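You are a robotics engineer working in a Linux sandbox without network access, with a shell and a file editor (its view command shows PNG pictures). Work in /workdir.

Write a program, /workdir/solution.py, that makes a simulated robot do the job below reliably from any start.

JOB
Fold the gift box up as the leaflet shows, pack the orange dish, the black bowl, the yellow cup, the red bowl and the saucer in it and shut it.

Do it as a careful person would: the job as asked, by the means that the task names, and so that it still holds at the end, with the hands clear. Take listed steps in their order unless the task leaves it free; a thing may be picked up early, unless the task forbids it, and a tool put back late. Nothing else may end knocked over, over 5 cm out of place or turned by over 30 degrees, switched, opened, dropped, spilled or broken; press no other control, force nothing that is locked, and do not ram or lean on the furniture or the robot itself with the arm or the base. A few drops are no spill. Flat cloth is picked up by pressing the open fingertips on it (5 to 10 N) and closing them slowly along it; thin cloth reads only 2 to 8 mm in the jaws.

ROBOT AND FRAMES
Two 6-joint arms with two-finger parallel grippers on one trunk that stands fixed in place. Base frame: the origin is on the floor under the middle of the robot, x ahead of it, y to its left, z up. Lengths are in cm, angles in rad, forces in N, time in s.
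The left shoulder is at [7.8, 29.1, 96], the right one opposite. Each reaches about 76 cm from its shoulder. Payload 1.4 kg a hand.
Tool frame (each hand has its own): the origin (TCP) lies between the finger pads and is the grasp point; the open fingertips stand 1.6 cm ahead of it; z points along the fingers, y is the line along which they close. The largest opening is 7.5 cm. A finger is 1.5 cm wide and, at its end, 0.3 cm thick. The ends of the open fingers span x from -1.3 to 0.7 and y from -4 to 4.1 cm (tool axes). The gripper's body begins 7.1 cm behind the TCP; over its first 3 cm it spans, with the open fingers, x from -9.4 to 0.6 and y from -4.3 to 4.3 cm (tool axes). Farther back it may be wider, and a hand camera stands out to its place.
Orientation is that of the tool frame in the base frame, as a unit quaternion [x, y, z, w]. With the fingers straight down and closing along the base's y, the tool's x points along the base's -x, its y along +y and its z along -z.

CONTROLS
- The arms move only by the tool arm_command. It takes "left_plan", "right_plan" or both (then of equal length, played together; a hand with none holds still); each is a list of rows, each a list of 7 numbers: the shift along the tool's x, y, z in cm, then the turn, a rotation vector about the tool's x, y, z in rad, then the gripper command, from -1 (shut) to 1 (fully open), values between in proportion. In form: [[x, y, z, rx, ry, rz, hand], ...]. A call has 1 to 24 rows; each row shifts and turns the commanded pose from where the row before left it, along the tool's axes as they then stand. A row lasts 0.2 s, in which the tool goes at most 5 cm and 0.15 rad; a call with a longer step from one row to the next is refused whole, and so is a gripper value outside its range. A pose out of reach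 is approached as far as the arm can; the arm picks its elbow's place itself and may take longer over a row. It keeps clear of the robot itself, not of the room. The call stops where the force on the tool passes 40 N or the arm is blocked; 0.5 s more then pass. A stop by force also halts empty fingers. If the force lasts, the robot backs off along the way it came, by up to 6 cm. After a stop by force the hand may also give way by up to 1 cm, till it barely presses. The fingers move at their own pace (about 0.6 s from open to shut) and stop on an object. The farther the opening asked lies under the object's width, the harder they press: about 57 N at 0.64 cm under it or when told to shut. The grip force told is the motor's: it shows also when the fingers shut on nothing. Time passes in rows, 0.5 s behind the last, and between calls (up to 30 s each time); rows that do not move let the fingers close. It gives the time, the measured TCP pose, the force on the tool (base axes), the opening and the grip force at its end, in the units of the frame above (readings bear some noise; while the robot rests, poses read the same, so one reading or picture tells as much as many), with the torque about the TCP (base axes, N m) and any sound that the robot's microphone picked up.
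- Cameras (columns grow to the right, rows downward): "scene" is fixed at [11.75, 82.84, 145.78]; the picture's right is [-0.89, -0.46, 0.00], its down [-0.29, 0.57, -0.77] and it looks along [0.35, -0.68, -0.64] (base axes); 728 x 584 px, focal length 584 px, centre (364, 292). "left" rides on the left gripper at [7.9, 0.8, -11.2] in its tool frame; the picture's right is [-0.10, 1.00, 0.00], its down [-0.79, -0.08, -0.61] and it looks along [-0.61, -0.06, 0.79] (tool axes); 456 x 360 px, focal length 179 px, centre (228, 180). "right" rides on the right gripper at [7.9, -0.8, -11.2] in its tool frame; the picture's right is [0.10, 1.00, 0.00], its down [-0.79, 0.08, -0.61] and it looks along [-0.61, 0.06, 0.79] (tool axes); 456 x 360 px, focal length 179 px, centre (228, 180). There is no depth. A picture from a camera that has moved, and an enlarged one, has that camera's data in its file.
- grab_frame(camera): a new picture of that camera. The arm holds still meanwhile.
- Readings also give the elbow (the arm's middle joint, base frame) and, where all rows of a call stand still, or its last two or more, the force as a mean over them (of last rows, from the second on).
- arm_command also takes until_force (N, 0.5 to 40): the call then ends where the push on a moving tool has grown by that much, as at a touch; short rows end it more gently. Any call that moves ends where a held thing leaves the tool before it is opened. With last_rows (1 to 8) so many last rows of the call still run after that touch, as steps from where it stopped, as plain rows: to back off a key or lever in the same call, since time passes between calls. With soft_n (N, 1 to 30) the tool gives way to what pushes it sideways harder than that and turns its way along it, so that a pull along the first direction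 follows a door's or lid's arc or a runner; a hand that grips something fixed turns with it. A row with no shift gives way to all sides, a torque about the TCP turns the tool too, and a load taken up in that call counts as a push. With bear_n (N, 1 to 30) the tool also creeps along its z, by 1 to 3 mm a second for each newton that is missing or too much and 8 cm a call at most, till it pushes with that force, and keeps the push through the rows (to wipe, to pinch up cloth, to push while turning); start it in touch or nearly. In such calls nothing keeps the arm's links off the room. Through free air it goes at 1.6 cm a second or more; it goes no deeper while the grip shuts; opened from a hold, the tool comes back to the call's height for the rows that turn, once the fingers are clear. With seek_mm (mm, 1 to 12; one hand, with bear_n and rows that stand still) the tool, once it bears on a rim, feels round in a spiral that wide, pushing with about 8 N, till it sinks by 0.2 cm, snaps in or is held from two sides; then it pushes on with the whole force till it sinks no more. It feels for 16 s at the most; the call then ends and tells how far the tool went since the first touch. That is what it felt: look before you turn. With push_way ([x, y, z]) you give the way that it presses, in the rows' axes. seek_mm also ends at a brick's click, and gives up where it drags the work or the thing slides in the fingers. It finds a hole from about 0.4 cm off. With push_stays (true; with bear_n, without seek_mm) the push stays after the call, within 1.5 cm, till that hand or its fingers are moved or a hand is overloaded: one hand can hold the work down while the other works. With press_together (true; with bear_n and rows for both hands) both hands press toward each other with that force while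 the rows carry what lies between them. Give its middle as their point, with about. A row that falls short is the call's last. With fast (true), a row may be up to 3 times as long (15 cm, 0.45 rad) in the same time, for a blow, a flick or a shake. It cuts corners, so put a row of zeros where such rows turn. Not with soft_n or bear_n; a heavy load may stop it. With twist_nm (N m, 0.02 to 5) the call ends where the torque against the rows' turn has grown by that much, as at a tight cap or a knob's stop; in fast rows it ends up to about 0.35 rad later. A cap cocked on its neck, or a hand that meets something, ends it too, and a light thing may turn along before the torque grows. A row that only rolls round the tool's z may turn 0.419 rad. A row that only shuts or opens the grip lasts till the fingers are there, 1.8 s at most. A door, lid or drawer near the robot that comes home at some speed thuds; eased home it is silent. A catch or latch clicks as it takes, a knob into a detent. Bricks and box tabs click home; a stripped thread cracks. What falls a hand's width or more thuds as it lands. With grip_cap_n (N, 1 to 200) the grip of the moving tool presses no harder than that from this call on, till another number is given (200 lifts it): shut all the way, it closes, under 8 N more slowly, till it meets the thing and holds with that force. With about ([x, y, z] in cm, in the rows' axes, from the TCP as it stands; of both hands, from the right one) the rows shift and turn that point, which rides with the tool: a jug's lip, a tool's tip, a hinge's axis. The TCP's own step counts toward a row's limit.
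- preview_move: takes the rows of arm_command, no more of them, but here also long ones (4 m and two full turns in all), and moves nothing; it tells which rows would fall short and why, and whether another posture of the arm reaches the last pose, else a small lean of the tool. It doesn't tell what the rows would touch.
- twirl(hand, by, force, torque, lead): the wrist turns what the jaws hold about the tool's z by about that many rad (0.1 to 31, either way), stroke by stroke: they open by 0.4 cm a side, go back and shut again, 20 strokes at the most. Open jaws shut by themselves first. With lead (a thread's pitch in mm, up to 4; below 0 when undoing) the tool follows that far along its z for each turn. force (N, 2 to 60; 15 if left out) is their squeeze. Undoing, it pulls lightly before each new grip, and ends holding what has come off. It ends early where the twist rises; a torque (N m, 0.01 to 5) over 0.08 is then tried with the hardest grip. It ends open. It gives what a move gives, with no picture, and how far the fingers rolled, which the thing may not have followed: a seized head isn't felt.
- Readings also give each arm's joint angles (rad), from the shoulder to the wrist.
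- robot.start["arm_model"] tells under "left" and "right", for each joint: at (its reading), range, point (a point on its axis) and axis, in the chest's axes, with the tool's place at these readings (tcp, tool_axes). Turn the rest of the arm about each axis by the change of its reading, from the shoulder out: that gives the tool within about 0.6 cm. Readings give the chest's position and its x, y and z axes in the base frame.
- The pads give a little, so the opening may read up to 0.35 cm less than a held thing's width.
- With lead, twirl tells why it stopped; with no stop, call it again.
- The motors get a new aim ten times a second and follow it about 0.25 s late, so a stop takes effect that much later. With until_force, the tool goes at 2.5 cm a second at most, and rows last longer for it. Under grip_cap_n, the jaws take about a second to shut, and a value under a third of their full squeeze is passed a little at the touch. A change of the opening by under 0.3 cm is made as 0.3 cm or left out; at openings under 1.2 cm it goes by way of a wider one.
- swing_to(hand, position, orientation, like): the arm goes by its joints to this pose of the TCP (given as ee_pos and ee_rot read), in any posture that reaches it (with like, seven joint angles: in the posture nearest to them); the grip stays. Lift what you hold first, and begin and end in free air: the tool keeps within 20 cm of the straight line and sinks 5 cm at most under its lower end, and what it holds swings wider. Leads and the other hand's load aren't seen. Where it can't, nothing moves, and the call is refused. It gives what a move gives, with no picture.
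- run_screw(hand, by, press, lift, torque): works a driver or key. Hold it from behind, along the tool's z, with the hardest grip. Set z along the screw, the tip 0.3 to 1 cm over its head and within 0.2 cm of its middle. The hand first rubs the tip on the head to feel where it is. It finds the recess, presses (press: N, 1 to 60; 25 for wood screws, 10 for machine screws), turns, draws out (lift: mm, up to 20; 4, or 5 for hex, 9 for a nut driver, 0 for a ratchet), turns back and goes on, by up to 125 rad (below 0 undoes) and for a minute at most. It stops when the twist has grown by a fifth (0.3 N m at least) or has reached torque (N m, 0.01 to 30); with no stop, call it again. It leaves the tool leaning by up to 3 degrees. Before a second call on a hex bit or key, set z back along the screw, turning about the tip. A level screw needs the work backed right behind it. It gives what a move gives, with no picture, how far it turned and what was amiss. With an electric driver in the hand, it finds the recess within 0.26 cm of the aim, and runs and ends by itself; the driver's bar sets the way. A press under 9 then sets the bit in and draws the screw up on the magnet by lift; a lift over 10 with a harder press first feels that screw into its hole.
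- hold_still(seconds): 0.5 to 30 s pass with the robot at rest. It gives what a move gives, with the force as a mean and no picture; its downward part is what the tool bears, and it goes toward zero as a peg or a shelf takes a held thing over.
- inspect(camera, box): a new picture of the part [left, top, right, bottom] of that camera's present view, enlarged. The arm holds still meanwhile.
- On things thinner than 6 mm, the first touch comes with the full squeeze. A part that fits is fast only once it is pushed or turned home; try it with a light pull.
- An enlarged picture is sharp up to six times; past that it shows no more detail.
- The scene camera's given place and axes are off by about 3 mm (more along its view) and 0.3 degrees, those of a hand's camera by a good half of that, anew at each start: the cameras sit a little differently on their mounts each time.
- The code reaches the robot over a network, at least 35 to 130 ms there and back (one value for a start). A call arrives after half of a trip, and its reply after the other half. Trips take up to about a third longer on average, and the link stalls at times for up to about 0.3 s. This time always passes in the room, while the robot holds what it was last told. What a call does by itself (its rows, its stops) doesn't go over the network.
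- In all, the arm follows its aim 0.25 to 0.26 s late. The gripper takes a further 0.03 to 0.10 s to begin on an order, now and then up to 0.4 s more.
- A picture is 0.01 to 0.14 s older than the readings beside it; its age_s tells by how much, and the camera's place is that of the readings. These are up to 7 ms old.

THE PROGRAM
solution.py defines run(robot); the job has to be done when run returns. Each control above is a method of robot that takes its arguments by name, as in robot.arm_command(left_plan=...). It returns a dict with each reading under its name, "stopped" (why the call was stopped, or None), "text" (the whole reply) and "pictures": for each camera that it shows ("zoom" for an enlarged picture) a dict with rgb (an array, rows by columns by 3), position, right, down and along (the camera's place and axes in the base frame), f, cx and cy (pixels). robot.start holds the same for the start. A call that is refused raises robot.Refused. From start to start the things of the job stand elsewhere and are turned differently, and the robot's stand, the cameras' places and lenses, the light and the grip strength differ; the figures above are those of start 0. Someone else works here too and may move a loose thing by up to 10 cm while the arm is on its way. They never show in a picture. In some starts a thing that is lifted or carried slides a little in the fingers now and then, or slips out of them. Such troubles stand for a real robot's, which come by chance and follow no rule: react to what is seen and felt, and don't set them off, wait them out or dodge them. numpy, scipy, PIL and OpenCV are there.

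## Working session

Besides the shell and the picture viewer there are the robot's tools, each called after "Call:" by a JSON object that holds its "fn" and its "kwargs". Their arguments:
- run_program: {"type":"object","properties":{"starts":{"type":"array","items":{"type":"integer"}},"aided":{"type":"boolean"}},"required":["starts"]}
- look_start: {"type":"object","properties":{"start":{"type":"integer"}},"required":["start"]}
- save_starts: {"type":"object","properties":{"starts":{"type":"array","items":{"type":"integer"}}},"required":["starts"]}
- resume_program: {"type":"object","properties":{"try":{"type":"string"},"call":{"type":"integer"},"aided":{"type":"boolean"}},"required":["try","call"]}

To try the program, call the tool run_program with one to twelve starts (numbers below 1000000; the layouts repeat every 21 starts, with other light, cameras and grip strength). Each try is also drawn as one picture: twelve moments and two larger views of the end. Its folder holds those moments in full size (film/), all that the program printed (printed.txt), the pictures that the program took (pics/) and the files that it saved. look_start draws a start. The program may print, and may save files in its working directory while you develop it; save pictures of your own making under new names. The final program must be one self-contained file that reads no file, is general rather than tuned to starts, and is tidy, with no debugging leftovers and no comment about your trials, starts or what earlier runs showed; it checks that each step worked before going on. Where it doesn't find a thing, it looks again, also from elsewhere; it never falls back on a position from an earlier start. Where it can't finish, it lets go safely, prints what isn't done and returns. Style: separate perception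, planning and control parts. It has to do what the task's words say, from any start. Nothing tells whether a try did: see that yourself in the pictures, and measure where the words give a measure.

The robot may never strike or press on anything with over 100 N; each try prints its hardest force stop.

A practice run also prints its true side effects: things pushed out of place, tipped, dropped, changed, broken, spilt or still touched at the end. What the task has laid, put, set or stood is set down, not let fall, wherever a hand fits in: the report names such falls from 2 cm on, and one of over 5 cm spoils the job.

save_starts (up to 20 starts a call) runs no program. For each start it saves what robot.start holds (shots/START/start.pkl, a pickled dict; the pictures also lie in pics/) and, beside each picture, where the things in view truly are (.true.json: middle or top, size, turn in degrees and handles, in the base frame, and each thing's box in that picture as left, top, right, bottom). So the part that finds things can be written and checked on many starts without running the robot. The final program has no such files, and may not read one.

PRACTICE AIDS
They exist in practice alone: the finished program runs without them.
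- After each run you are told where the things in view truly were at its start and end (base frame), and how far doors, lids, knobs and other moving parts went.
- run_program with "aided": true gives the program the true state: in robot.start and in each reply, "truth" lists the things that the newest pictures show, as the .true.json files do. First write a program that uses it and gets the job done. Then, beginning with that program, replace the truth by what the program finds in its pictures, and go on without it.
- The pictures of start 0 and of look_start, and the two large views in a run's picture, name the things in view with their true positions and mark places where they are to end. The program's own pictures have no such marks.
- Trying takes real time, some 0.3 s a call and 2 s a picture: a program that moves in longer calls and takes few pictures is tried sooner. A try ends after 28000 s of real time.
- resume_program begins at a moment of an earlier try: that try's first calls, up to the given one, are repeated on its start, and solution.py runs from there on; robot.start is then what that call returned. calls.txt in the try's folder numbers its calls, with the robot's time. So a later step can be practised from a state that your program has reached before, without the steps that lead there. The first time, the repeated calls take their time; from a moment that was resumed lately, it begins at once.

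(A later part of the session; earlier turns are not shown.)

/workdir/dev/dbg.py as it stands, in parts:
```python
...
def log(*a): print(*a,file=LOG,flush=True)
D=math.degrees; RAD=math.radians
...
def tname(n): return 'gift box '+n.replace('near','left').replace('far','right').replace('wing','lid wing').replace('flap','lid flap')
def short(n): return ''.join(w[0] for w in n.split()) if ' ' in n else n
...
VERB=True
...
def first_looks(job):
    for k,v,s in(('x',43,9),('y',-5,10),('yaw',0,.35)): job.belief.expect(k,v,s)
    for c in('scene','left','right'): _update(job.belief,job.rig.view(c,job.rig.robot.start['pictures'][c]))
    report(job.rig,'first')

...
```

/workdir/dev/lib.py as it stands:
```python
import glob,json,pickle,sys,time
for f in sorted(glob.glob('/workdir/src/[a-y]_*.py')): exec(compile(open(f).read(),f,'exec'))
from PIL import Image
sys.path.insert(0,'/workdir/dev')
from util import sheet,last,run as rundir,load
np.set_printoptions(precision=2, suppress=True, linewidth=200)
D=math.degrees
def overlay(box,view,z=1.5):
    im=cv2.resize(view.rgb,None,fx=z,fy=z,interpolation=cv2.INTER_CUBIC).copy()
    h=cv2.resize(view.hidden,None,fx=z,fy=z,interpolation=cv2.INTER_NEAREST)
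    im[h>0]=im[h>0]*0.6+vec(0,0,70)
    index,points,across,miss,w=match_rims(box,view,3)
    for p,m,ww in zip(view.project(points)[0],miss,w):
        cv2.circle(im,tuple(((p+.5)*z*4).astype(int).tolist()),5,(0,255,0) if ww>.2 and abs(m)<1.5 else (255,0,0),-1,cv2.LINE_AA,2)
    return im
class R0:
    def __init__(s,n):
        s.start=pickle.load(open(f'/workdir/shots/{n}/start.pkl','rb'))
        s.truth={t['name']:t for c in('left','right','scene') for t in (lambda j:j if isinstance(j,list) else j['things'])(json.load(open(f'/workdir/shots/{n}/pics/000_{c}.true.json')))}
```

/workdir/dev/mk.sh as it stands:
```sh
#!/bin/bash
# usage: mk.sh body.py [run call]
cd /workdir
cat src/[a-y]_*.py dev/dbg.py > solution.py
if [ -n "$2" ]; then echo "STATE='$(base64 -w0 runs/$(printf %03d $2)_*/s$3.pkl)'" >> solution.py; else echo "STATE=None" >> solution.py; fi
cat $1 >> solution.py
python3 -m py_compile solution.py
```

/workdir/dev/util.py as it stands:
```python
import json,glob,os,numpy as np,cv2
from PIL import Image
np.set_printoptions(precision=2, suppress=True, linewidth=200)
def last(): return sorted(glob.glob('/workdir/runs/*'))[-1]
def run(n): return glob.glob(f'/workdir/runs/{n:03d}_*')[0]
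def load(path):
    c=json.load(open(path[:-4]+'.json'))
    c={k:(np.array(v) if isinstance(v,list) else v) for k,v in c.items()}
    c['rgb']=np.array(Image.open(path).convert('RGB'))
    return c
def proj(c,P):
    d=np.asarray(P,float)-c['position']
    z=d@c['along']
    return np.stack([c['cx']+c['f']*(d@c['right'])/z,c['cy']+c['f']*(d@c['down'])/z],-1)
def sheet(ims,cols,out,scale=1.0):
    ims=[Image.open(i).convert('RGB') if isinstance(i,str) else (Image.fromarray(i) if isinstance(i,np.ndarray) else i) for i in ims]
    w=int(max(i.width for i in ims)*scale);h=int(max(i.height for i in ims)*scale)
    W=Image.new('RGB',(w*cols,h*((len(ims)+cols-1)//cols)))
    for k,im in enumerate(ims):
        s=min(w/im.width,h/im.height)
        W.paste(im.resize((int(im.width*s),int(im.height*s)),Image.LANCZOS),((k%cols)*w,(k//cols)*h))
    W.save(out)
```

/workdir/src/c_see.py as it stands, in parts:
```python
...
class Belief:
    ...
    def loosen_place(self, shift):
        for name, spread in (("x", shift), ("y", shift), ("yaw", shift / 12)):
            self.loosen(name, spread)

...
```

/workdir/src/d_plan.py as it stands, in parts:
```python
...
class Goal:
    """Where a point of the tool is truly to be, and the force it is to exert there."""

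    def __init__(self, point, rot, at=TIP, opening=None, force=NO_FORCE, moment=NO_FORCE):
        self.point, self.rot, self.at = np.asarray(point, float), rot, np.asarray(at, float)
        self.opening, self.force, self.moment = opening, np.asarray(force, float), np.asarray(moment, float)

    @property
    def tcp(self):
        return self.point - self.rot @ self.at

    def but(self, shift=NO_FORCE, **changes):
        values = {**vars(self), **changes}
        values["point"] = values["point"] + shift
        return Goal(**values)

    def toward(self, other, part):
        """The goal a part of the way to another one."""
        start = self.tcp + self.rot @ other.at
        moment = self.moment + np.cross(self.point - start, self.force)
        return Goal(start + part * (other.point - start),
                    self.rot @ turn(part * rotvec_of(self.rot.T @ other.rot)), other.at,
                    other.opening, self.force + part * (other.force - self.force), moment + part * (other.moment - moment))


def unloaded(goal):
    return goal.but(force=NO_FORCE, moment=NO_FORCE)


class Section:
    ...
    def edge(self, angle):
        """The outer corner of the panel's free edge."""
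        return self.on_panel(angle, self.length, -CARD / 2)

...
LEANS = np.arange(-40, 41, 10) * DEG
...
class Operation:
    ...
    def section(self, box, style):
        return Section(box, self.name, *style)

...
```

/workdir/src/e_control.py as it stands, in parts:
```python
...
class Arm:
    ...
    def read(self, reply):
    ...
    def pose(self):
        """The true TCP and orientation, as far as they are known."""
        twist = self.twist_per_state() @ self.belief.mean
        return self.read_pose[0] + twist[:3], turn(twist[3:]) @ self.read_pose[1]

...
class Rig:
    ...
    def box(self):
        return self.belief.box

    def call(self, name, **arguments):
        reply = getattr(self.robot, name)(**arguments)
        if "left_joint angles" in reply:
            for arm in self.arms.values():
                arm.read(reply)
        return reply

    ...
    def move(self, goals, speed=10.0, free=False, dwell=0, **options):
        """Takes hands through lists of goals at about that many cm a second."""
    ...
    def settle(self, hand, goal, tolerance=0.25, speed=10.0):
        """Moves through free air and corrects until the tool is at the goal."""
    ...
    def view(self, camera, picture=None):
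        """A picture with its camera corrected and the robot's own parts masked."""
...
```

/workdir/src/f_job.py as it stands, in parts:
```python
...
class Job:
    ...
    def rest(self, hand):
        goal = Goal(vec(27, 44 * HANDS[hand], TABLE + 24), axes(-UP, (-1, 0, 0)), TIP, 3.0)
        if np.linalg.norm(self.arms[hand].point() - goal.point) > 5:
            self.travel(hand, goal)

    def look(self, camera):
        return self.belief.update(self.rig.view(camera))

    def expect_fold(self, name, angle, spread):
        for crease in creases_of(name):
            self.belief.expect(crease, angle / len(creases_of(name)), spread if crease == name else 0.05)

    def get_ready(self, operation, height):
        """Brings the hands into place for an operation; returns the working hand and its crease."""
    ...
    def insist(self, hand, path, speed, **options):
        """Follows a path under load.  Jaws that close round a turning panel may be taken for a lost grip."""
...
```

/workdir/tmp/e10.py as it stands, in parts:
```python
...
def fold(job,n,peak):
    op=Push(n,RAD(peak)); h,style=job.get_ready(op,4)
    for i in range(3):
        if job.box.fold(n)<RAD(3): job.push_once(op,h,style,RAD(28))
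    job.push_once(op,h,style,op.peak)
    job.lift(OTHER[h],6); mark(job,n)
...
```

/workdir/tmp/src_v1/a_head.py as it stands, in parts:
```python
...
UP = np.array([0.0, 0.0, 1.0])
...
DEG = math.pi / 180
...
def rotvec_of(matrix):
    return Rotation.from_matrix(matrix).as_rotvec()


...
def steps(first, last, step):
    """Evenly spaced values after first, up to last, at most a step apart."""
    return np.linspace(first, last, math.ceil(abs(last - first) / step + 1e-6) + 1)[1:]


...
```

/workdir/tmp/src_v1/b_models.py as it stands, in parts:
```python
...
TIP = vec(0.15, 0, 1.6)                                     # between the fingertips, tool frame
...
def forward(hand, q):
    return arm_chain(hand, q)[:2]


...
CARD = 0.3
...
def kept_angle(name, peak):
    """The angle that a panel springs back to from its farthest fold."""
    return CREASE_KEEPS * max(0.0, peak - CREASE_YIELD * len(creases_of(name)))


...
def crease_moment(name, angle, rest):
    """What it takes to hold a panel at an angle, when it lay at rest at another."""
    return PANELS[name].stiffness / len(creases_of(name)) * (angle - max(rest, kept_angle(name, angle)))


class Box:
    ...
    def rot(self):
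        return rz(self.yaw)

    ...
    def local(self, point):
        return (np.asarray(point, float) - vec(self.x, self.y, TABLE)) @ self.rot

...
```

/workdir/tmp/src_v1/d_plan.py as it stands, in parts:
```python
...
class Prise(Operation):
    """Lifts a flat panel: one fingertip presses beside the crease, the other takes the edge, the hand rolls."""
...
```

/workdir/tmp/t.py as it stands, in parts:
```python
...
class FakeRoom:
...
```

```bash
cd /workdir; python3 -c "
import sys; sys.path.insert(0,'dev')
from util import *
d='runs/032_start2/'
sheet([d+'pics/010_left.png',d+'pics/015_left.png'],2,'tmp/a.png',1.6)
"; sed -n 1,20p runs/032_start2/calls.txt | cut -c1-260
python3 - <<'P'
import sys; sys.path.insert(0,'/workdir/dev')
exec(open('/workdir/dev/lib.py').read())
R=pickle.load(open('/workdir/runs/032_start2/rec.pkl','rb'))
k=0
for h,aim,q,sag,w,hd,st in R:
    if h=='left':
        k+=1
        if k<14:
            t,r=forward(h,q); ta,ra=forward(h,aim)
            print(k,(t+r@TIP).round(2),'cmd',(ta+ra@TIP).round(2),'w',w[:3],'lag',(aim-q).round(3))
P
```

```text
1 7.0 s arm_command
2 10.7 s arm_command
3 10.8 s grab_frame
4 11.9 s arm_command
5 13.5 s arm_command
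6 18.8 s arm_command
7 18.9 s grab_frame
8 20.0 s arm_command
9 21.8 s arm_command
10 24.1 s arm_command
11 24.2 s grab_frame
12 27.9 s arm_command
13 28.0 s grab_frame
14 29.1 s arm_command
15 31.2 s arm_command
16 33.4 s arm_command
17 33.5 s grab_frame
18 37.2 s arm_command
19 37.4 s grab_frame
20 38.4 s arm_command
1 [27.17 44.38 98.55] cmd [26.88 44.29 98.72] w [3.  0.4 2. ] lag [-0.01 -0.01  0.01  0.   -0.01 -0.01]
2 [27.17 44.38 98.55] cmd [26.88 44.29 98.72] w [ 3.7  1.3 -0.3] lag [-0.01 -0.01  0.01  0.   -0.01 -0.01]
3 [27.17 44.38 98.57] cmd [26.88 44.29 98.72] w [ 3.3 -0.1  1. ] lag [-0.01 -0.01  0.01  0.   -0.01 -0.01]
4 [27.17 44.38 98.57] cmd [26.88 44.29 98.72] w [3.5 1.7 0.8] lag [-0.01 -0.01  0.01  0.   -0.01 -0.01]
5 [28.31 -0.74 78.96] cmd [28.01 -0.68 78.45] w [-0.7  1.7  2.8] lag [ 0.    0.01  0.01 -0.01 -0.01 -0.01]
6 [28.01 -0.9  76.42] cmd [27.86 -0.73 75.98] w [1.5 0.7 2.3] lag [ 0.    0.01  0.01 -0.01  0.01  0.01]
7 [34.7  -1.91 79.43] cmd [35.32 -2.2  80.04] w [-3.5  3.6  2.3] lag [-0.   -0.   -0.01 -0.01  0.01 -0.  ]
8 [35.87 -3.27 85.52] cmd [35.8  -3.78 86.32] w [ 0.4  1.2 -2.9] lag [ 0.   -0.02 -0.01  0.02 -0.01  0.01]
9 [27.4  -0.68 78.93] cmd [27.37 -1.21 79.46] w [ 1.3 -0.2 -2.7] lag [ 0.01 -0.01 -0.01  0.01 -0.    0.01]
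10 [27.84 -0.82 76.19] cmd [28.13 -1.31 76.25] w [-4.   4.5  2.5] lag [-0.    0.01 -0.02 -0.   -0.01 -0.  ]
11 [34.82 -1.93 79.41] cmd [35.38 -2.33 80.12] w [ 0.9 -0.2 -0.1] lag [-0.   -0.01 -0.01 -0.02  0.01 -0.  ]
12 [35.83 -3.08 85.47] cmd [35.62 -3.55 86.21] w [ 1.1  0.3 -2.5] lag [ 0.   -0.02 -0.01  0.02 -0.01  0.01]
13 [27.43 -0.83 78.97] cmd [27.42 -1.38 79.61] w [ 1.1  0.3 -3.4] lag [ 0.01 -0.01 -0.01  0.01  0.    0.01]
```

View /workdir/tmp/a.png

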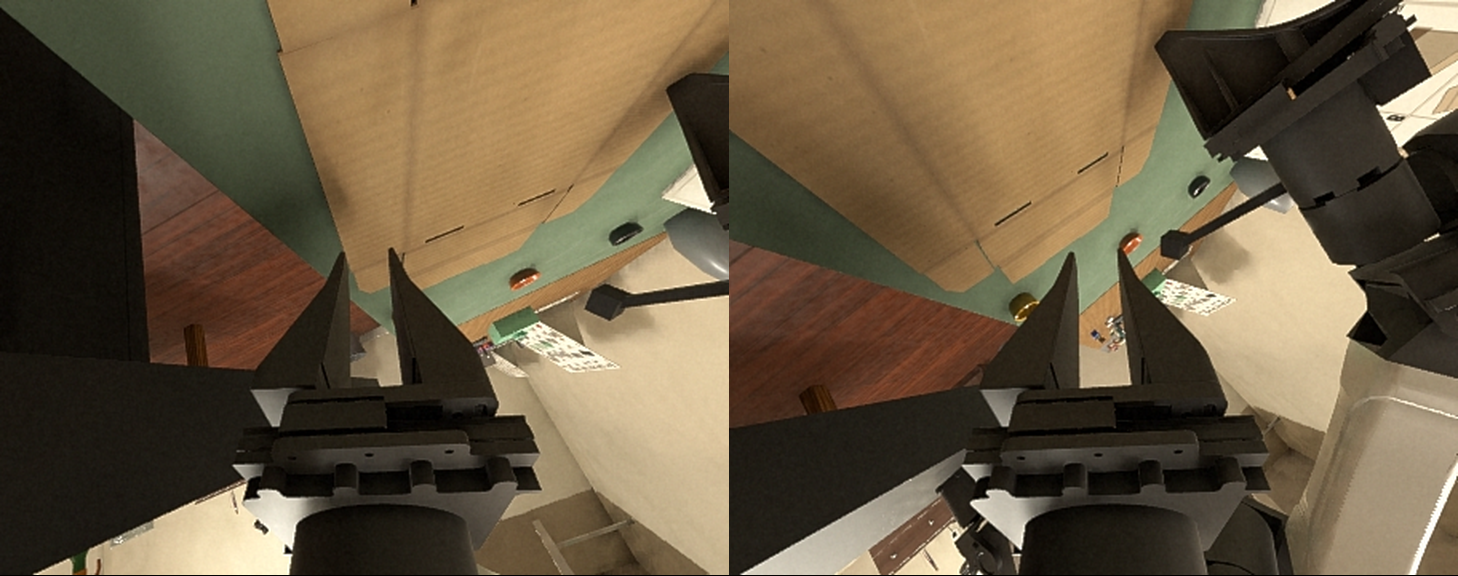

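```bash
cd /workdir; grep -n "def foot" -A42 tmp/src_v1/d_plan.py; grep -n "class Prise" -A32 tmp/src_v1/d_plan.py; grep -n "def prise" -A36 tmp/src_v1/f_job.py; cat tmp/e7.py
```

```text
66:    def foot(self, inset):
67-        """Where a fingertip rests on the neighbouring panel."""
68-        return self.origin - inset * self.out + (CARD / 2 + self.corner) * self.up
69-
70-    def span(self, foot, roll):
71-        """The panel's angle and the jaws' opening when its edge sticks to the rolled outer finger."""
72-        angles = np.arange(self.rest, self.rest + 1.2, 0.01)
73-        edges = np.array([self.edge(a) for a in angles]) - foot
74-        k = np.abs(edges @ self.spin(roll) @ self.up - edges[0] @ self.spin(LEVEL_ROLL) @ self.up).argmin()
75-        return angles[k], edges[k] @ self.spin(roll) @ self.out
76-
77-    def pinch(self, foot, roll, width, opening=None, press=0.0, moment=0.0):
78-        """The inner fingertip at foot, the outer one width away."""
79-        return Goal(foot, self.spin(roll) @ self.upright, TIP - self.outer * width / 2,
80-                    width if opening is None else opening, -press * UP, moment * self.axis)
81-
82-    def fork(self, angle, bite, press=0.0, inner_gap=0.0, outer_gap=0.0):
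83-        """The jaws astride the panel, holding it at an angle unless there are gaps."""
84-        roll = max(0.0, angle - SQUARE)
85-        slant = angle - roll
86-        width = (bite * math.cos(slant) + CARD) / math.sin(slant)
87-        opening = min(width + inner_gap + outer_gap, FULL_OPENING)
88-        tip = self.edge(angle) + self.spin(roll) @ ((outer_gap - opening / 2) * self.out
89-                                                    + (self.corner - bite) * self.up)
90-        if inner_gap:
91-            return Goal(tip, self.spin(roll) @ self.upright, TIP, opening)
92-        moment = crease_moment(self.name, angle, self.rest) * self.axis + np.cross(tip - self.origin, press * UP)
93-        return Goal(tip, self.spin(roll) @ self.upright, TIP, max(0.0, width - 0.35), -press * UP, moment)
94-
95-    def grip(self, angle, out, opening=0.0):
96-        """The jaws flat on the panel's faces, their tips that far out from the crease."""
97-        moment = 0.0 if opening else crease_moment(self.name, angle, self.rest)
98-        return Goal(self.on_panel(angle, out), self.spin(angle - SQUARE) @ self.upright, TIP, opening,
99-                    moment=moment * self.axis)
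100-
101-
102-INNER_WALL_DEPTH = 4.88         # between the tabs
103-LEVEL_ROLL = -2.3 * DEG         # one open fingertip on the card, the other on the table
104-LEANS = np.arange(-40, 41, 8) * DEG
105-
106-
107-class Operation:
108-    """Something that one hand does to a panel, with the other hand holding the box down if need be."""
--
141:    def foot(self, crease):
142-        return crease.foot(min(0.9 + 4 * crease.rest, 6.9 - (crease.edge(crease.rest) - crease.origin) @ crease.out))
143-
144-    def shapes(self, box):
145-        return [box, box.folded(self.name, box.fold(self.name) + self.ROLL)]
146-
147-    def goals(self, box, style):
148-        crease = self.section(box, style)
149-        return [crease.pinch(self.foot(crease), LEVEL_ROLL, 7.45, press=self.PRESS[0]),
150-                crease.pinch(self.foot(crease), self.ROLL, 5.8, press=self.PRESS[1])]
151-
152-
153-class Bend(Operation):
154-    """Folds a raised panel: the jaws close astride its edge, then the hand rolls about the crease."""
155-
156-    PRESS = 8.0
157-
158-    def __init__(self, name, peak):
159-        super().__init__(name)
160-        self.peak = peak
161-
162-    def bite(self, crease):
163-        return float(np.clip((crease.edge(crease.rest) - crease.origin) @ crease.up - 0.2, 1.3, 2.6))
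164-
165-    def angles(self, box):
166-        return [max(box.fold(self.name), 20 * DEG), min(SQUARE, self.peak), self.peak]
167-
168-    def shapes(self, box):
169-        return [box.folded(self.name, angle) for angle in self.angles(box)]
170-
171-    def goals(self, box, style):
172-        crease = self.section(box, style)
173-        first, *others = self.angles(box)
174-        return [crease.fork(first, self.bite(crease), 0, 0.7, 0.7)] + [
175-            crease.fork(angle, self.bite(crease), self.PRESS) for angle in others]
176-
177-
178-class Hold:
179-    """Presses the box onto the table with shut fingers."""
180-
181-    name = None
182-
183-    def __init__(self, spots, press):
135:class Prise(Operation):
136-    """Lifts a flat panel: one fingertip presses beside the crease, the other takes the edge, the hand rolls."""
137-
138-    ROLL = 34 * DEG
139-    PRESS = (24.0, 13.0)
140-
141-    def foot(self, crease):
142-        return crease.foot(min(0.9 + 4 * crease.rest, 6.9 - (crease.edge(crease.rest) - crease.origin) @ crease.out))
143-
144-    def shapes(self, box):
145-        return [box, box.folded(self.name, box.fold(self.name) + self.ROLL)]
146-
147-    def goals(self, box, style):
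148-        crease = self.section(box, style)
149-        return [crease.pinch(self.foot(crease), LEVEL_ROLL, 7.45, press=self.PRESS[0]),
150-                crease.pinch(self.foot(crease), self.ROLL, 5.8, press=self.PRESS[1])]
151-
152-
153-class Bend(Operation):
154-    """Folds a raised panel: the jaws close astride its edge, then the hand rolls about the crease."""
155-
156-    PRESS = 8.0
157-
158-    def __init__(self, name, peak):
159-        super().__init__(name)
160-        self.peak = peak
161-
162-    def bite(self, crease):
163-        return float(np.clip((crease.edge(crease.rest) - crease.origin) @ crease.up - 0.2, 1.3, 2.6))
164-
165-    def angles(self, box):
166-        return [max(box.fold(self.name), 20 * DEG), min(SQUARE, self.peak), self.peak]
167-
79:    def prise(self, name):
80-        operation = Prise(name)
81-        hand, style = self.get_ready(operation, 4)
82-        arm, crease = self.arms[hand], operation.section(self.box, style)
83-        first, last = operation.PRESS
84-        start = crease.pinch(operation.foot(crease), LEVEL_ROLL, 7.45)
85-        self.rig.settle(hand, start.but(UP))
86-        self.rig.move({hand: [start, start.but(force=-first * UP)]}, 4)
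87-        foot = arm.point(start.at)
88-        width = crease.span(foot, LEVEL_ROLL)[1]
89-        self.rig.move({hand: [crease.pinch(foot, LEVEL_ROLL, width, width - 0.8, first)]}, 4, dwell=4, grip_cap_n=15)
90-        path = []
91-        for part in steps(0, 1, 0.17):
92-            roll = LEVEL_ROLL + part * (operation.ROLL - LEVEL_ROLL)
93-            angle, width = crease.span(foot, roll)
94-            path.append(crease.pinch(foot, roll, width, width - 0.8, first + part ** 2 * (last - first),
95-                                     crease_moment(name, angle, crease.rest)))
96-        self.insist(hand, path, 4, dwell=10)
97-        angle = max(crease.rest, kept_angle(name, angle))
98-        back = [goal.but(force=goal.force / 2, opening=min(7.45, goal.opening + 1.2 + 0.3 * k))
99-                for k, goal in enumerate(path[-2::-1])]
100-        self.insist(hand, back + [unloaded(back[-1]).but(4 * UP)], 6)
101-        self.expect_fold(name, angle, 8 * DEG)
102-        self.belief.loosen_place(0.4)
103-        self.look(hand)
104-
105-    def take_edge(self, operation):
106-        """Folds a raised panel to the operation's peak and keeps hold of it."""
107-        hand, style = self.get_ready(operation, 4.5)
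108-        crease = operation.section(self.box, style)
109-        bite = operation.bite(crease)
110-        self.rig.settle(hand, crease.fork(crease.rest, bite, 0, 0.7, 0.7), speed=8)
111-        self.rig.move({hand: [crease.fork(crease.rest, bite, operation.PRESS)]}, 4, dwell=2, grip_cap_n=200)
112-        self.insist(hand, [crease.fork(angle, bite, operation.PRESS)
113-                           for angle in steps(crease.rest, operation.peak, 5 * DEG)], 5)
114-        return hand, style, bite
115-
CHEAT=True
def start(rig):
    job=Job(rig,FakeRoom(23)); return job
def up(job,n,least=16):
    for i in range(3):
        if job.box.fold(n)<RAD(least): job.prise(n)
def main(job):
    from_truth(job.rig); job.belief.update([job.rig.view(c,job.rig.robot.start['pictures'][c]) for c in('scene','left','right')])
    up(job,'near side'); mark(job,'prised')
    job.carry('near side',Box(41,-13,RAD(15))); mark(job,'carried')
    job.bend('near side',RAD(147)); mark(job,'near')
    up(job,'far side'); job.bend('far side',RAD(90)); mark(job); job.bend('far side',RAD(147)); mark(job,'far')
```

```bash
cd /workdir; python3 - <<'P'
import re
s=open('src/d_plan.py').read()
s=s.replace('''    def fork(self, angle, bite, press=0.0, inner_gap=0.0, outer_gap=0.0):''','''    @property
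    def span(self):
        """How far out the edge lies when the panel is at rest."""
        return (self.edge(self.rest) - self.origin) @ self.out

    def pinch(self, angle, width, opening, press=0.0, thrust=0.0, beside=0.0):
        """One fingertip on the card near the crease, the other width away at the edge, turned with the panel."""
        foot = self.span + beside - width
        height = CARD / 2 + max(0.0, foot - self.link) * math.tan(self.rest)
        level = -math.atan2(height + CARD / 2, width)
        spin = self.spin(angle - self.rest)
        point = self.origin + spin @ (foot * self.out + (height + self.corner) * self.up)
        force = -press * UP - thrust * self.out
        moment = crease_moment(self.name, angle, self.rest) * self.axis + np.cross(self.origin - point, force)
        return Goal(point, spin @ self.spin(level) @ self.upright, TIP - self.outer * width / 2, opening, force, moment)

    def fork(self, angle, bite, press=0.0, inner_gap=0.0, outer_gap=0.0):''')
s=s.replace('''class Bend(Operation):''','''class Prise(Operation):
    """Lifts a panel off the table: one fingertip presses by the crease, the other takes the edge, the hand rolls."""

    PRESS = (19.0, 13.0)

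    def styles(self, box):
        return itertools.product(self.places, (1, -1), LEANS[1:-1])

    def awkwardness(self, style):
        return 1.5 * abs(style[2]) + 0.02 * abs(style[0])

    def support(self, box, style):
        crease = self.section(box, style)
        return [crease.origin, crease.edge(0) + crease.out]

    def angles(self, box):
        return [box.fold(self.name), self.peak]

    def goals(self, box, style):
        crease = self.section(box, style)
        return [crease.pinch(crease.rest, crease.span + 1.4, crease.span + 1.4, self.PRESS[0], beside=1.0),
                crease.pinch(self.peak, crease.span, crease.span, self.PRESS[1])]


class Bend(Operation):''')
open('src/d_plan.py','w').write(s)
P
cat > tmp/e11.py <<'P'
CHEAT=True; VERB=False
import os
def start(rig):
    t=rig.robot.truth['gift box']['centre']
    return Job(rig,FakeRoom(23))
VAR={'A':dict(i=.15,H=0,step=.3),'B':dict(i=.15,H=4,step=.3),'C':dict(i=.5,H=4,step=0),'D':dict(i=-.2,H=4,step=.3),'E':dict(i=.5,H=0,step=0)}
def prise(job,n,tag,i,H,step,peak=42):
    rig=job.rig; op=Prise(n,job.box.fold(n)+RAD(peak)); h,style=job.get_ready(op,4)
    arm=job.arms[h]; c=op.section(job.box,style); P0,P1=op.PRESS
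    w0=c.span+1.7; st=c.pinch(c.rest,w0,w0,beside=1.0)
    rig.settle(h,st.but(UP))
    def share(g,outer): return g.but(moment=g.moment-outer*c.span*c.axis)
    rig.move({h:[st,share(c.pinch(c.rest,w0,w0,P0,beside=1.0),5)]},4,dwell=1)
    z=job.box.local(arm.point(st.at))[2]; dz=(arm.point(st.at)-st.point)*UP
    w=c.span-i; 
    path=[share(c.pinch(c.rest,c.span+.7,c.span+.7,P0),5).but(dz)]+[share(c.pinch(c.rest,x,x-.1,P0,H),3).but(dz) for x in steps(c.span+.7,w,.35)]
    job.insist(h,path,4,dwell=3,grip_cap_n=200)
    out=[f"z{z:.2f} o{arm.opening:.2f} S{arm.squeeze:.0f} |"]
    last=c.rest
    for k,a in enumerate(steps(c.rest,op.peak,RAD(6.01))):
        part=(a-c.rest)/(op.peak-c.rest)
        if k==2: w-=step
        ok=job.insist(h,[c.pinch(x,w,w-.1,P0+part**2*(P1-P0),H*(1-part**2)).but(dz) for x in steps(last,a,RAD(1))],4); last=a
        rig.view(h); tr=rig.robot.truth
        ta=tr[tname(n)]['now']+(tr[tname('wall top')]['now'] if n=='inner wall' else 0)
        roll=D(rotvec_of(arm.pose()[1]@st.rot.T)@c.axis)
        out.append(f"{roll:.0f}:{ta:.0f}/{arm.squeeze:.0f}")
        if not ok or (k>0 and ta<D(c.rest)+.5*roll): break
    else: rig.call('hold_still',seconds=3)
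    back=[c.pinch(x,w,w-.1,10).but(dz) for x in steps(last,c.rest+.55*(last-c.rest),RAD(4))]
    back+=[back[-1].but(opening=w+x,force=-6*UP) for x in (.3,.6,1.0,1.5)]
    job.insist(h,back+[unloaded(back[-1]).but(4*UP)],6)
    job.expect_fold(n,kept_angle(n,last)*.7,10*DEG); job.belief.loosen_place(.4); job.look(h)
    log('RES',tag,short(n),h[0],f"lean{D(style[2]):.0f} from{D(c.rest):.0f}",*out,f"-> {D(job.box.fold(n)):.0f}")
def main(job):
    first_looks(job)
    k=int(abs(job.rig.robot.start['left_ee_pos'][0]*100))
    for n in('near side','near wing','flap','far wing','far side','inner wall'):
        tag='ABCDE'[k%5]
        try: prise(job,n,tag,**VAR[tag]); k+=1
        except Failed as e: log('FAILED',n,e)
P
dev/mk.sh tmp/e11.py
```

```text
(no output)
```

Call:
{"fn": "run_program", "kwargs": {"starts": [2,23,10,16], "aided": true}}

```text
start 2: the program ran to its end; ended at 135 s after 84 calls; force stops 0; side effects: none; picture: runs/033_start2/film.png
truly, at the start (base frame, cm): gift box middle [39.8, -2.5, 74.1], turned -11.0 degrees; orange dish middle [46.9, -36.1, 74.9], turned -170.0 degrees; gift box inside top [39.8, -2.3, 74.3], turned -11.0 degrees; black bowl middle [63.8, -36.8, 75.0], turned 124.0 degrees; yellow cup middle [27.1, -25.5, 75.1], turned 179.0 degrees; red bowl middle [28.5, 29.6, 75.0], turned -149.0 degrees; saucer middle [35.8, 41.3, 74.8], turned -178.0 degrees; gift box left front ear middle [27.2, -11.5, 74.1], turned to -0.0 degrees (shut 90.0, open 0.0); gift box wall top middle [37.1, -16.3, 74.1], turned to -0.0 degrees (shut 90.0, open 0.0); gift box inner wall middle [36.6, -19.1, 74.1], turned to -0.0 degrees (shut 90.0, open 0.0); gift box front wall middle [37.7, -13.5, 74.1], turned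 to -0.0 degrees (shut 90.0, open 0.0); gift box left back ear middle [31.4, 10.6, 74.1], turned to 0.0 degrees (shut 90.0, open 0.0); gift box left side middle [29.3, -0.4, 74.1], turned to -0.0 degrees (shut 90.0, open 0.0); gift box back wall middle [42.0, 8.6, 74.1], turned to -0.0 degrees (shut 90.0, open 0.0); gift box left lid wing middle [34.6, 21.2, 74.1], turned to 0.0 degrees (shut 90.0, open 0.0); gift box right front ear middle [48.2, -15.5, 74.1], turned to -0.0 degrees (shut 90.0, open 0.0)
truly, at the end (base frame, cm): gift box middle [39.7, -2.6, 74.2], turned -11.0 degrees; orange dish middle [46.9, -36.1, 74.9], turned -170.0 degrees; gift box inside top [39.8, -2.4, 74.3], turned -11.0 degrees; black bowl middle [63.8, -36.8, 75.0], turned 124.0 degrees; yellow cup middle [27.1, -25.5, 75.1], turned 179.0 degrees; red bowl middle [28.5, 29.6, 75.0], turned -149.0 degrees; saucer middle [35.8, 41.3, 74.8], turned -178.0 degrees; gift box inner wall middle [36.4, -19.2, 74.5], turned to 6.9 degrees (shut 90.0, open 0.0); gift box wall top middle [36.9, -16.4, 74.2], turned to 0.3 degrees (shut 90.0, open 0.0); gift box front wall middle [37.5, -13.6, 74.2], turned to -0.1 degrees (shut 90.0, open 0.0); gift box left front ear middle [27.0, -11.5, 74.2], turned to 0.2 degrees (shut 90.0, open 0.0); gift box right front ear middle [48.0, -15.7, 74.2], turned to 0.3 degrees (shut 90.0, open 0.0); gift box left side middle [29.2, -0.5, 74.2], turned to 0.2 degrees (shut 90.0, open 0.0); gift box right side middle [50.2, -4.7, 74.2], turned to 0.0 degrees (shut 90.0, open 0.0); gift box back wall middle [42.0, 8.4, 74.1], turned to 0.0 degrees (shut 90.0, open 0.0); gift box left back ear middle [31.5, 10.5, 74.2], turned to 0.2 degrees (shut 90.0, open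 0.0)
truly, parts that move: gift box left front ear turns from 90 (shut) to 0 (open) degrees: -0 at the start, -0 to 0.2 on the way, 0.2 at the end; gift box wall top turns from 90 (shut) to 0 (open) degrees: -0 at the start, -0 to 12.5 on the way, 0.3 at the end; gift box inner wall turns from 90 (shut) to 0 (open) degrees: -0 at the start, -0.1 to 25 on the way, 6.9 at the end; gift box front wall turns from 90 (shut) to 0 (open) degrees: -0 at the start, -0.2 to 0.3 on the way, -0.1 at the end; gift box left back ear turns from 90 (shut) to 0 (open) degrees: 0 at the start, 0 to 0.2 on the way, 0.2 at the end; gift box left side turns from 90 (shut) to 0 (open) degrees: -0 at the start, -0 to 5.3 on the way, 0.2 at the end; gift box back wall turns from 90 (shut) to 0 (open) degrees: -0 at the start, -0.1 to 0.1 on the way, 0 at the end; gift box left lid wing turns from 90 (shut) to 0 (open) degrees: 0 at the start, 0 to 0.7 on the way, 0.7 at the end

start 23: the program ran to its end; ended at 144 s after 89 calls; force stops 1, the hardest at 40 N; side effects: none; picture: runs/033_start23/film.png
truly, at the start (base frame, cm): gift box middle [39.8, -2.5, 74.1], turned -11.0 degrees; orange dish middle [46.9, -36.1, 74.9], turned -170.0 degrees; gift box inside top [39.8, -2.3, 74.3], turned -11.0 degrees; black bowl middle [63.8, -36.8, 75.0], turned 124.0 degrees; yellow cup middle [27.1, -25.5, 75.1], turned 179.0 degrees; red bowl middle [28.5, 29.6, 75.0], turned -149.0 degrees; saucer middle [35.8, 41.3, 74.8], turned -178.0 degrees; gift box left side middle [29.3, -0.4, 74.1], turned to -0.0 degrees (shut 90.0, open 0.0); gift box left back ear middle [31.4, 10.6, 74.1], turned to 0.0 degrees (shut 90.0, open 0.0); gift box back wall middle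 [42.0, 8.6, 74.1], turned to -0.0 degrees (shut 90.0, open 0.0); gift box left front ear middle [27.2, -11.5, 74.1], turned to -0.0 degrees (shut 90.0, open 0.0); gift box left lid wing middle [34.6, 21.2, 74.1], turned to 0.0 degrees (shut 90.0, open 0.0); gift box front wall middle [37.7, -13.5, 74.1], turned to -0.0 degrees (shut 90.0, open 0.0); gift box lid middle [44.0, 19.1, 74.1], turned to 0.0 degrees (shut 90.0, open 0.0); gift box wall top middle [37.1, -16.3, 74.1], turned to -0.0 degrees (shut 90.0, open 0.0); gift box right side middle [50.3, -4.5, 74.1], turned to -0.0 degrees (shut 90.0, open 0.0)
truly, at the end (base frame, cm): gift box middle [39.3, -2.2, 74.2], turned -11.0 degrees; orange dish middle [46.9, -36.1, 74.9], turned -170.0 degrees; gift box inside top [39.3, -2.1, 74.3], turned -11.0 degrees; black bowl middle [63.8, -36.8, 75.0], turned 124.0 degrees; yellow cup middle [27.1, -25.5, 75.1], turned 179.0 degrees; red bowl middle [26.8, 37.1, 75.0], turned -148.0 degrees; saucer middle [35.8, 41.3, 74.8], turned -178.0 degrees; gift box inner wall middle [36.1, -18.9, 74.5], turned to 8.2 degrees (shut 90.0, open 0.0); gift box wall top middle [36.6, -16.1, 74.2], turned to 0.4 degrees (shut 90.0, open 0.0); gift box front wall middle [37.2, -13.3, 74.2], turned to -0.1 degrees (shut 90.0, open 0.0); gift box left front ear middle [26.7, -11.2, 74.2], turned to 0.4 degrees (shut 90.0, open 0.0); gift box right front ear middle [47.7, -15.3, 74.2], turned to 0.7 degrees (shut 90.0, open 0.0); gift box left side middle [28.8, -0.2, 74.2], turned to 0.1 degrees (shut 90.0, open 0.0); gift box right side middle [49.8, -4.3, 74.2], turned to 0.6 degrees (shut 90.0, open 0.0); gift box back wall middle [41.4, 8.8, 74.1], turned to 0.0 degrees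 (shut 90.0, open 0.0); gift box left back ear middle [30.9, 10.8, 74.2], turned to 0.2 degrees (shut 90.0, open 0.0)
truly, parts that move: gift box left side turns from 90 (shut) to 0 (open) degrees: -0 at the start, -0 to 4.3 on the way, 0.1 at the end; gift box left back ear turns from 90 (shut) to 0 (open) degrees: 0 at the start, 0 to 0.3 on the way, 0.2 at the end; gift box back wall turns from 90 (shut) to 0 (open) degrees: -0 at the start, -0.1 to 0.2 on the way, 0 at the end; gift box left front ear turns from 90 (shut) to 0 (open) degrees: -0 at the start, -0 to 0.4 on the way, 0.4 at the end; gift box left lid wing turns from 90 (shut) to 0 (open) degrees: 0 at the start, 0 to 6.1 on the way, 0.5 at the end; gift box front wall turns from 90 (shut) to 0 (open) degrees: -0 at the start, -0.2 to 0.4 on the way, -0.1 at the end; gift box lid turns from 90 (shut) to 0 (open) degrees: 0 at the start, 0 to 0.1 on the way, 0 at the end; gift box wall top turns from 90 (shut) to 0 (open) degrees: -0 at the start, -0 to 11.8 on the way, 0.4 at the end

start 10: the program ran to its end; ended at 157 s after 109 calls; force stops 0; side effects: none; picture: runs/033_start10/film.png
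truly, at the start (base frame, cm): gift box middle [40.1, -16.2, 74.1], turned 5.0 degrees; orange dish middle [41.8, -42.2, 74.9], turned -41.0 degrees; gift box inside top [40.1, -16.0, 74.3], turned 5.0 degrees; black bowl middle [30.1, -39.9, 75.0], turned -173.0 degrees; yellow cup middle [54.6, -53.0, 75.1], turned 9.0 degrees; red bowl middle [59.4, 13.5, 75.0], turned -95.0 degrees; saucer middle [48.7, 35.3, 74.8], turned -85.0 degrees; gift box lid flap middle [37.4, 15.9, 74.1], turned to 0.0 degrees (shut 90.0, open 0.0); gift box left front ear middle [30.4, -28.3, 74.1], turned to -0.0 degrees (shut 90.0, open 0.0); gift box left lid wing middle [28.6, 5.2, 74.1], turned to 0.0 degrees (shut 90.0, open 0.0); gift box lid middle [38.3, 5.7, 74.1], turned to 0.0 degrees (shut 90.0, open 0.0); gift box inner wall middle [41.5, -33.1, 74.1], turned to -0.0 degrees (shut 90.0, open 0.0); gift box right lid wing middle [47.9, 6.8, 74.1], turned to 0.0 degrees (shut 90.0, open 0.0); gift box wall top middle [41.3, -30.3, 74.1], turned to -0.0 degrees (shut 90.0, open 0.0); gift box front wall middle [41.0, -27.4, 74.1], turned to -0.0 degrees (shut 90.0, open 0.0)
truly, at the end (base frame, cm): gift box middle [39.6, -16.4, 74.2], turned 5.0 degrees; orange dish middle [41.8, -42.2, 74.9], turned -41.0 degrees; gift box inside top [39.6, -16.3, 74.3], turned 5.0 degrees; black bowl middle [30.1, -39.9, 75.0], turned -173.0 degrees; yellow cup middle [54.6, -53.0, 75.1], turned 9.0 degrees; red bowl middle [59.4, 13.5, 75.0], turned -95.0 degrees; saucer middle [48.7, 35.3, 74.8], turned -85.0 degrees; gift box inner wall middle [41.1, -33.3, 74.7], turned to 11.9 degrees (shut 90.0, open 0.0); gift box wall top middle [40.9, -30.5, 74.2], turned to 0.2 degrees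 (shut 90.0, open 0.0); gift box front wall middle [40.6, -27.6, 74.2], turned to -0.0 degrees (shut 90.0, open 0.0); gift box right front ear middle [51.2, -26.7, 74.7], turned to 0.1 degrees (shut 90.0, open 0.0); gift box left front ear middle [30.0, -28.6, 74.2], turned to 0.1 degrees (shut 90.0, open 0.0); gift box right side middle [50.2, -15.5, 74.7], turned to 13.0 degrees (shut 90.0, open 0.0); gift box left side middle [28.9, -17.4, 74.2], turned to 0.1 degrees (shut 90.0, open 0.0); gift box back wall middle [38.6, -5.2, 74.2], turned to 0.0 degrees (shut 90.0, open 0.0); gift box right back ear middle [49.2, -4.3, 74.7], turned to 0.5 degrees (shut 90.0, open 0.0)
truly, parts that move: gift box lid flap turns from 90 (shut) to 0 (open) degrees: 0 at the start, 0 to 41.5 on the way, 17.3 at the end; gift box left front ear turns from 90 (shut) to 0 (open) degrees: -0 at the start, -0 to 0.1 on the way, 0.1 at the end; gift box left lid wing turns from 90 (shut) to 0 (open) degrees: 0 at the start, 0 to 10.1 on the way, 0.3 at the end; gift box lid turns from 90 (shut) to 0 (open) degrees: 0 at the start, 0 to 0.4 on the way, 0.1 at the end; gift box inner wall turns from 90 (shut) to 0 (open) degrees: -0 at the start, -0 to 30.3 on the way, 11.9 at the end; gift box right lid wing turns from 90 (shut) to 0 (open) degrees: 0 at the start, 0 to 15.9 on the way, 0.6 at the end; gift box wall top turns from 90 (shut) to 0 (open) degrees: -0 at the start, -0 to 12.1 on the way, 0.2 at the end; gift box front wall turns from 90 (shut) to 0 (open) degrees: -0 at the start, -0.2 to 0.1 on the way, -0 at the end

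start 16: the program ran to its end; ended at 170 s after 116 calls; force stops 0; side effects: none; picture: runs/033_start16/film.png
truly, at the start (base frame, cm): gift box middle [41.8, -14.6, 74.1], turned -4.0 degrees; orange dish middle [28.5, -40.2, 74.9], turned -94.0 degrees; gift box inside top [41.8, -14.5, 74.3], turned -4.0 degrees; black bowl middle [37.1, -46.5, 75.0], turned -145.0 degrees; yellow cup middle [53.4, -38.6, 75.1], turned 91.0 degrees; red bowl middle [23.5, 6.7, 75.0], turned -155.0 degrees; saucer middle [53.0, 27.8, 74.8], turned 16.0 degrees; gift box left back ear middle [31.8, -2.8, 74.1], turned to 0.0 degrees (shut 90.0, open 0.0); gift box left lid wing middle [33.5, 8.2, 74.1], turned to 0.0 degrees (shut 90.0, open 0.0); gift box back wall middle [42.5, -3.4, 74.1], turned to -0.0 degrees (shut 90.0, open 0.0); gift box left side middle [31.1, -14.0, 74.1], turned to -0.0 degrees (shut 90.0, open 0.0); gift box left front ear middle [30.5, -25.2, 74.1], turned to -0.0 degrees (shut 90.0, open 0.0); gift box lid middle [43.2, 7.2, 74.1], turned to 0.0 degrees (shut 90.0, open 0.0); gift box wall top middle [41.0, -28.7, 74.1], turned to -0.0 degrees (shut 90.0, open 0.0); gift box front wall middle [41.1, -25.9, 74.1], turned to -0.0 degrees (shut 90.0, open 0.0); gift box inner wall middle [40.8, -31.6, 74.1], turned to -0.0 degrees (shut 90.0, open 0.0)
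truly, at the end (base frame, cm): gift box middle [41.7, -14.2, 74.2], turned -2.0 degrees; orange dish middle [28.5, -40.2, 74.9], turned -94.0 degrees; gift box inside top [41.7, -14.1, 74.3], turned -2.0 degrees; black bowl middle [37.1, -46.5, 75.0], turned -145.0 degrees; yellow cup middle [53.4, -38.6, 75.1], turned 91.0 degrees; red bowl middle [23.5, 6.7, 75.0], turned -155.0 degrees; saucer middle [53.0, 27.8, 74.8], turned 16.0 degrees; gift box inner wall middle [41.2, -31.2, 74.4], turned to -1.3 degrees (shut 90.0, open 0.0); gift box wall top middle [41.3, -28.3, 74.2], turned to 5.1 degrees (shut 90.0, open 0.0); gift box front wall middle [41.3, -25.5, 74.2], turned to -0.0 degrees (shut 90.0, open 0.0); gift box right front ear middle [52.0, -25.8, 74.2], turned to 0.4 degrees (shut 90.0, open 0.0); gift box left front ear middle [30.7, -25.1, 74.7], turned to -0.0 degrees (shut 90.0, open 0.0); gift box right side middle [52.4, -14.6, 74.2], turned to 0.0 degrees (shut 90.0, open 0.0); gift box left side middle [31.1, -13.9, 74.7], turned to 13.4 degrees (shut 90.0, open 0.0); gift box back wall middle [42.1, -3.0, 74.1], turned to 0.0 degrees (shut 90.0, open 0.0); gift box right back ear middle [52.8, -3.4, 74.2], turned to 0.2 degrees (shut 90.0, open 0.0)
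truly, parts that move: gift box left back ear turns from 90 (shut) to 0 (open) degrees: 0 at the start, 0 to 0.2 on the way, 0.1 at the end; gift box left lid wing turns from 90 (shut) to 0 (open) degrees: 0 at the start, 0 to 0.3 on the way, 0.3 at the end; gift box back wall turns from 90 (shut) to 0 (open) degrees: -0 at the start, -0.3 to 0.1 on the way, 0 at the end; gift box left side turns from 90 (shut) to 0 (open) degrees: -0 at the start, -0 to 36.4 on the way, 13.4 at the end; gift box left front ear turns from 90 (shut) to 0 (open) degrees: -0 at the start, -0 to -0 on the way, -0 at the end; gift box lid turns from 90 (shut) to 0 (open) degrees: 0 at the start, -0.2 to 0.3 on the way, -0 at the end; gift box wall top turns from 90 (shut) to 0 (open) degrees: -0 at the start, -0 to 23.3 on the way, 5.1 at the end; gift box front wall turns from 90 (shut) to 0 (open) degrees: -0 at the start, -0.2 to 0.2 on the way, -0 at the end
```

```bash
cd /workdir; grep -hE "RES|FAILED|STOP|TXT|Error" runs/033_*/log.txt | cut -c1-200
```

```text
RES E ns r lean0 from0 z0.12 o4.56 S0 | 5:0/0 12:0/0 -> 2
RES A nw l lean0 from0 z0.35 o4.18 S6 | 4:4/4 11:10/3 16:0/0 -> 2
47 STOP stopped in row 3 (left hand): the held thing left the tool; the commanded p
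RES B flap l lean0 from0 z0.15 o4.13 S7 | 5:6/6 11:12/6 17:18/14 23:24/14 29:30/13 35:36/13 41:42/16 -> 17
RES C fw l lean0 from-0 z0.09 o3.79 S7 | 4:5/6 10:11/6 16:16/6 21:0/0 -> 1
RES D fs r lean0 from-0 z0.03 o5.30 S8 | 5:6/7 11:13/6 17:18/9 23:25/8 29:30/6 35:36/4 41:13/0 -> 13
RES E iw r lean0 from-0 z0.09 o5.08 S9 | 5:6/8 11:12/7 17:18/7 23:24/5 29:31/4 35:37/2 41:42/1 -> 12
RES D ns r lean-10 from0 z0.40 o5.28 S4 | 5:5/1 12:12/0 18:18/14 24:24/11 30:30/8 36:36/6 42:13/0 -> 15
RES E nw l lean30 from0 z0.29 o3.78 S4 | 5:0/0 11:0/0 -> 0
RES A flap l lean0 from0 z0.25 o4.11 S9 | 4:6/8 10:12/7 16:17/14 22:23/13 28:29/13 34:35/13 41:41/13 -> 18
RES B fw l lean0 from-0 z0.33 o4.14 S7 | 5:7/6 11:12/5 16:17/15 22:23/14 28:29/14 34:35/13 40:40/12 -> 17
RES C fs r lean0 from-0 z0.51 o4.53 S2 | 5:0/0 11:0/0 -> 1
RES D iw r lean0 from0 z0.47 o5.94 S12 | 5:6/11 12:14/9 18:19/4 23:25/2 30:32/1 36:37/0 42:4/0 -> 4
RES A ns r lean-10 from-0 z0.27 o4.90 S4 | 4:5/3 10:0/0 -> 0
RES B nw l lean0 from0 z0.24 o4.10 S0 | 4:1/0 11:1/0 -> 0
RES C flap l lean0 from0 z0.38 o3.72 S3 | 3:3/2 10:0/0 -> 1
RES D fw l lean0 from-0 z0.44 o4.48 S2 | 6:6/1 12:1/0 -> 1
RES E fs r lean10 from-0 z0.40 o4.52 S3 | 6:0/0 12:0/0 -> -1
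RES A iw r lean0 from0 z0.14 o5.55 S10 | 5:7/9 11:14/8 17:19/4 23:25/5 30:32/3 36:38/1 42:7/0 -> 7
RES C ns r lean-10 from0 z0.32 o4.60 S5 | 4:4/4 11:0/0 -> 3
RES D nw l lean0 from0 z0.29 o4.44 S4 | 5:6/3 11:0/0 -> -0
RES E flap l lean0 from0 z0.47 o3.75 S6 | 4:4/7 10:10/6 16:0/0 -> 2
46 STOP stopped in row 4 (left hand): the force on the tool passed its limit at 40 
RES A fw l lean0 from-0 z0.53 o4.35 S0 | 5:1/0 11:1/0 -> 1
RES B fs r lean0 from-0 z0.15 o4.95 S3 | 5:5/1 12:0/0 -> -2
RES C iw r lean0 from0 z0.02 o5.15 S9 | 5:6/8 11:12/7 17:18/6 23:24/6 29:30/5 35:36/3 41:8/0 -> 9
```

```bash
cd /workdir; python3 - <<'P'
s=open('tmp/e11.py').read()
s=s.replace("VAR={'A':dict(i=.15,H=0,step=.3),'B':dict(i=.15,H=4,step=.3),'C':dict(i=.5,H=4,step=0),'D':dict(i=-.2,H=4,step=.3),'E':dict(i=.5,H=0,step=0)}",
"VAR={'F':dict(i=-.45,H=4,step=(4,10,17)),'G':dict(i=-.1,H=4,step=(4,12)),'H':dict(i=-.75,H=4,step=(2,6,12,22))}")
s=s.replace("w0=c.span+1.7","w0=c.span+1.9-0*i")
s=s.replace("P0,beside=1.0),5)","P0,beside=1.0),11)")
s=s.replace("""path=[share(c.pinch(c.rest,c.span+.7,c.span+.7,P0),5).but(dz)]+[share(c.pinch(c.rest,x,x-.1,P0,H),3).but(dz) for x in steps(c.span+.7,w,.35)]""",
"""path=[share(c.pinch(c.rest,c.span+.9,c.span+.9+b,P0,beside=b),11).but(dz) for b in(.6,.3,0)]+[share(c.pinch(c.rest,x,x-.1,P0,H/2),9).but(dz) for x in steps(c.span+.9,w,.45)]""")
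s=s.replace("""        if k==2: w-=step
""","")
s=s.replace("[c.pinch(x,w,w-.1,P0+part**2*(P1-P0),H*(1-part**2)).but(dz) for x in steps(last,a,RAD(1))],4); last=a",
"[c.pinch(x,W(x),W(x)-.1,P0+part**2*(P1-P0),H*(1-part**2)).but(dz) for x in steps(last,a,RAD(1))],4); last=a; w=W(a)")
s=s.replace("    last=c.rest\n","    last=c.rest; W=lambda x:c.span-i-.31*sum(D(x-c.rest)>t-.5 for t in step)\n")
s=s.replace("tag='ABCDE'[k%5]","tag='FGH'[k%3]")
s=s.replace("op.peak,RAD(6.01))","op.peak,RAD(7.01))")
open('tmp/e11.py','w').write(s)
P
dev/mk.sh tmp/e11.py
```

```text
(no output)
```

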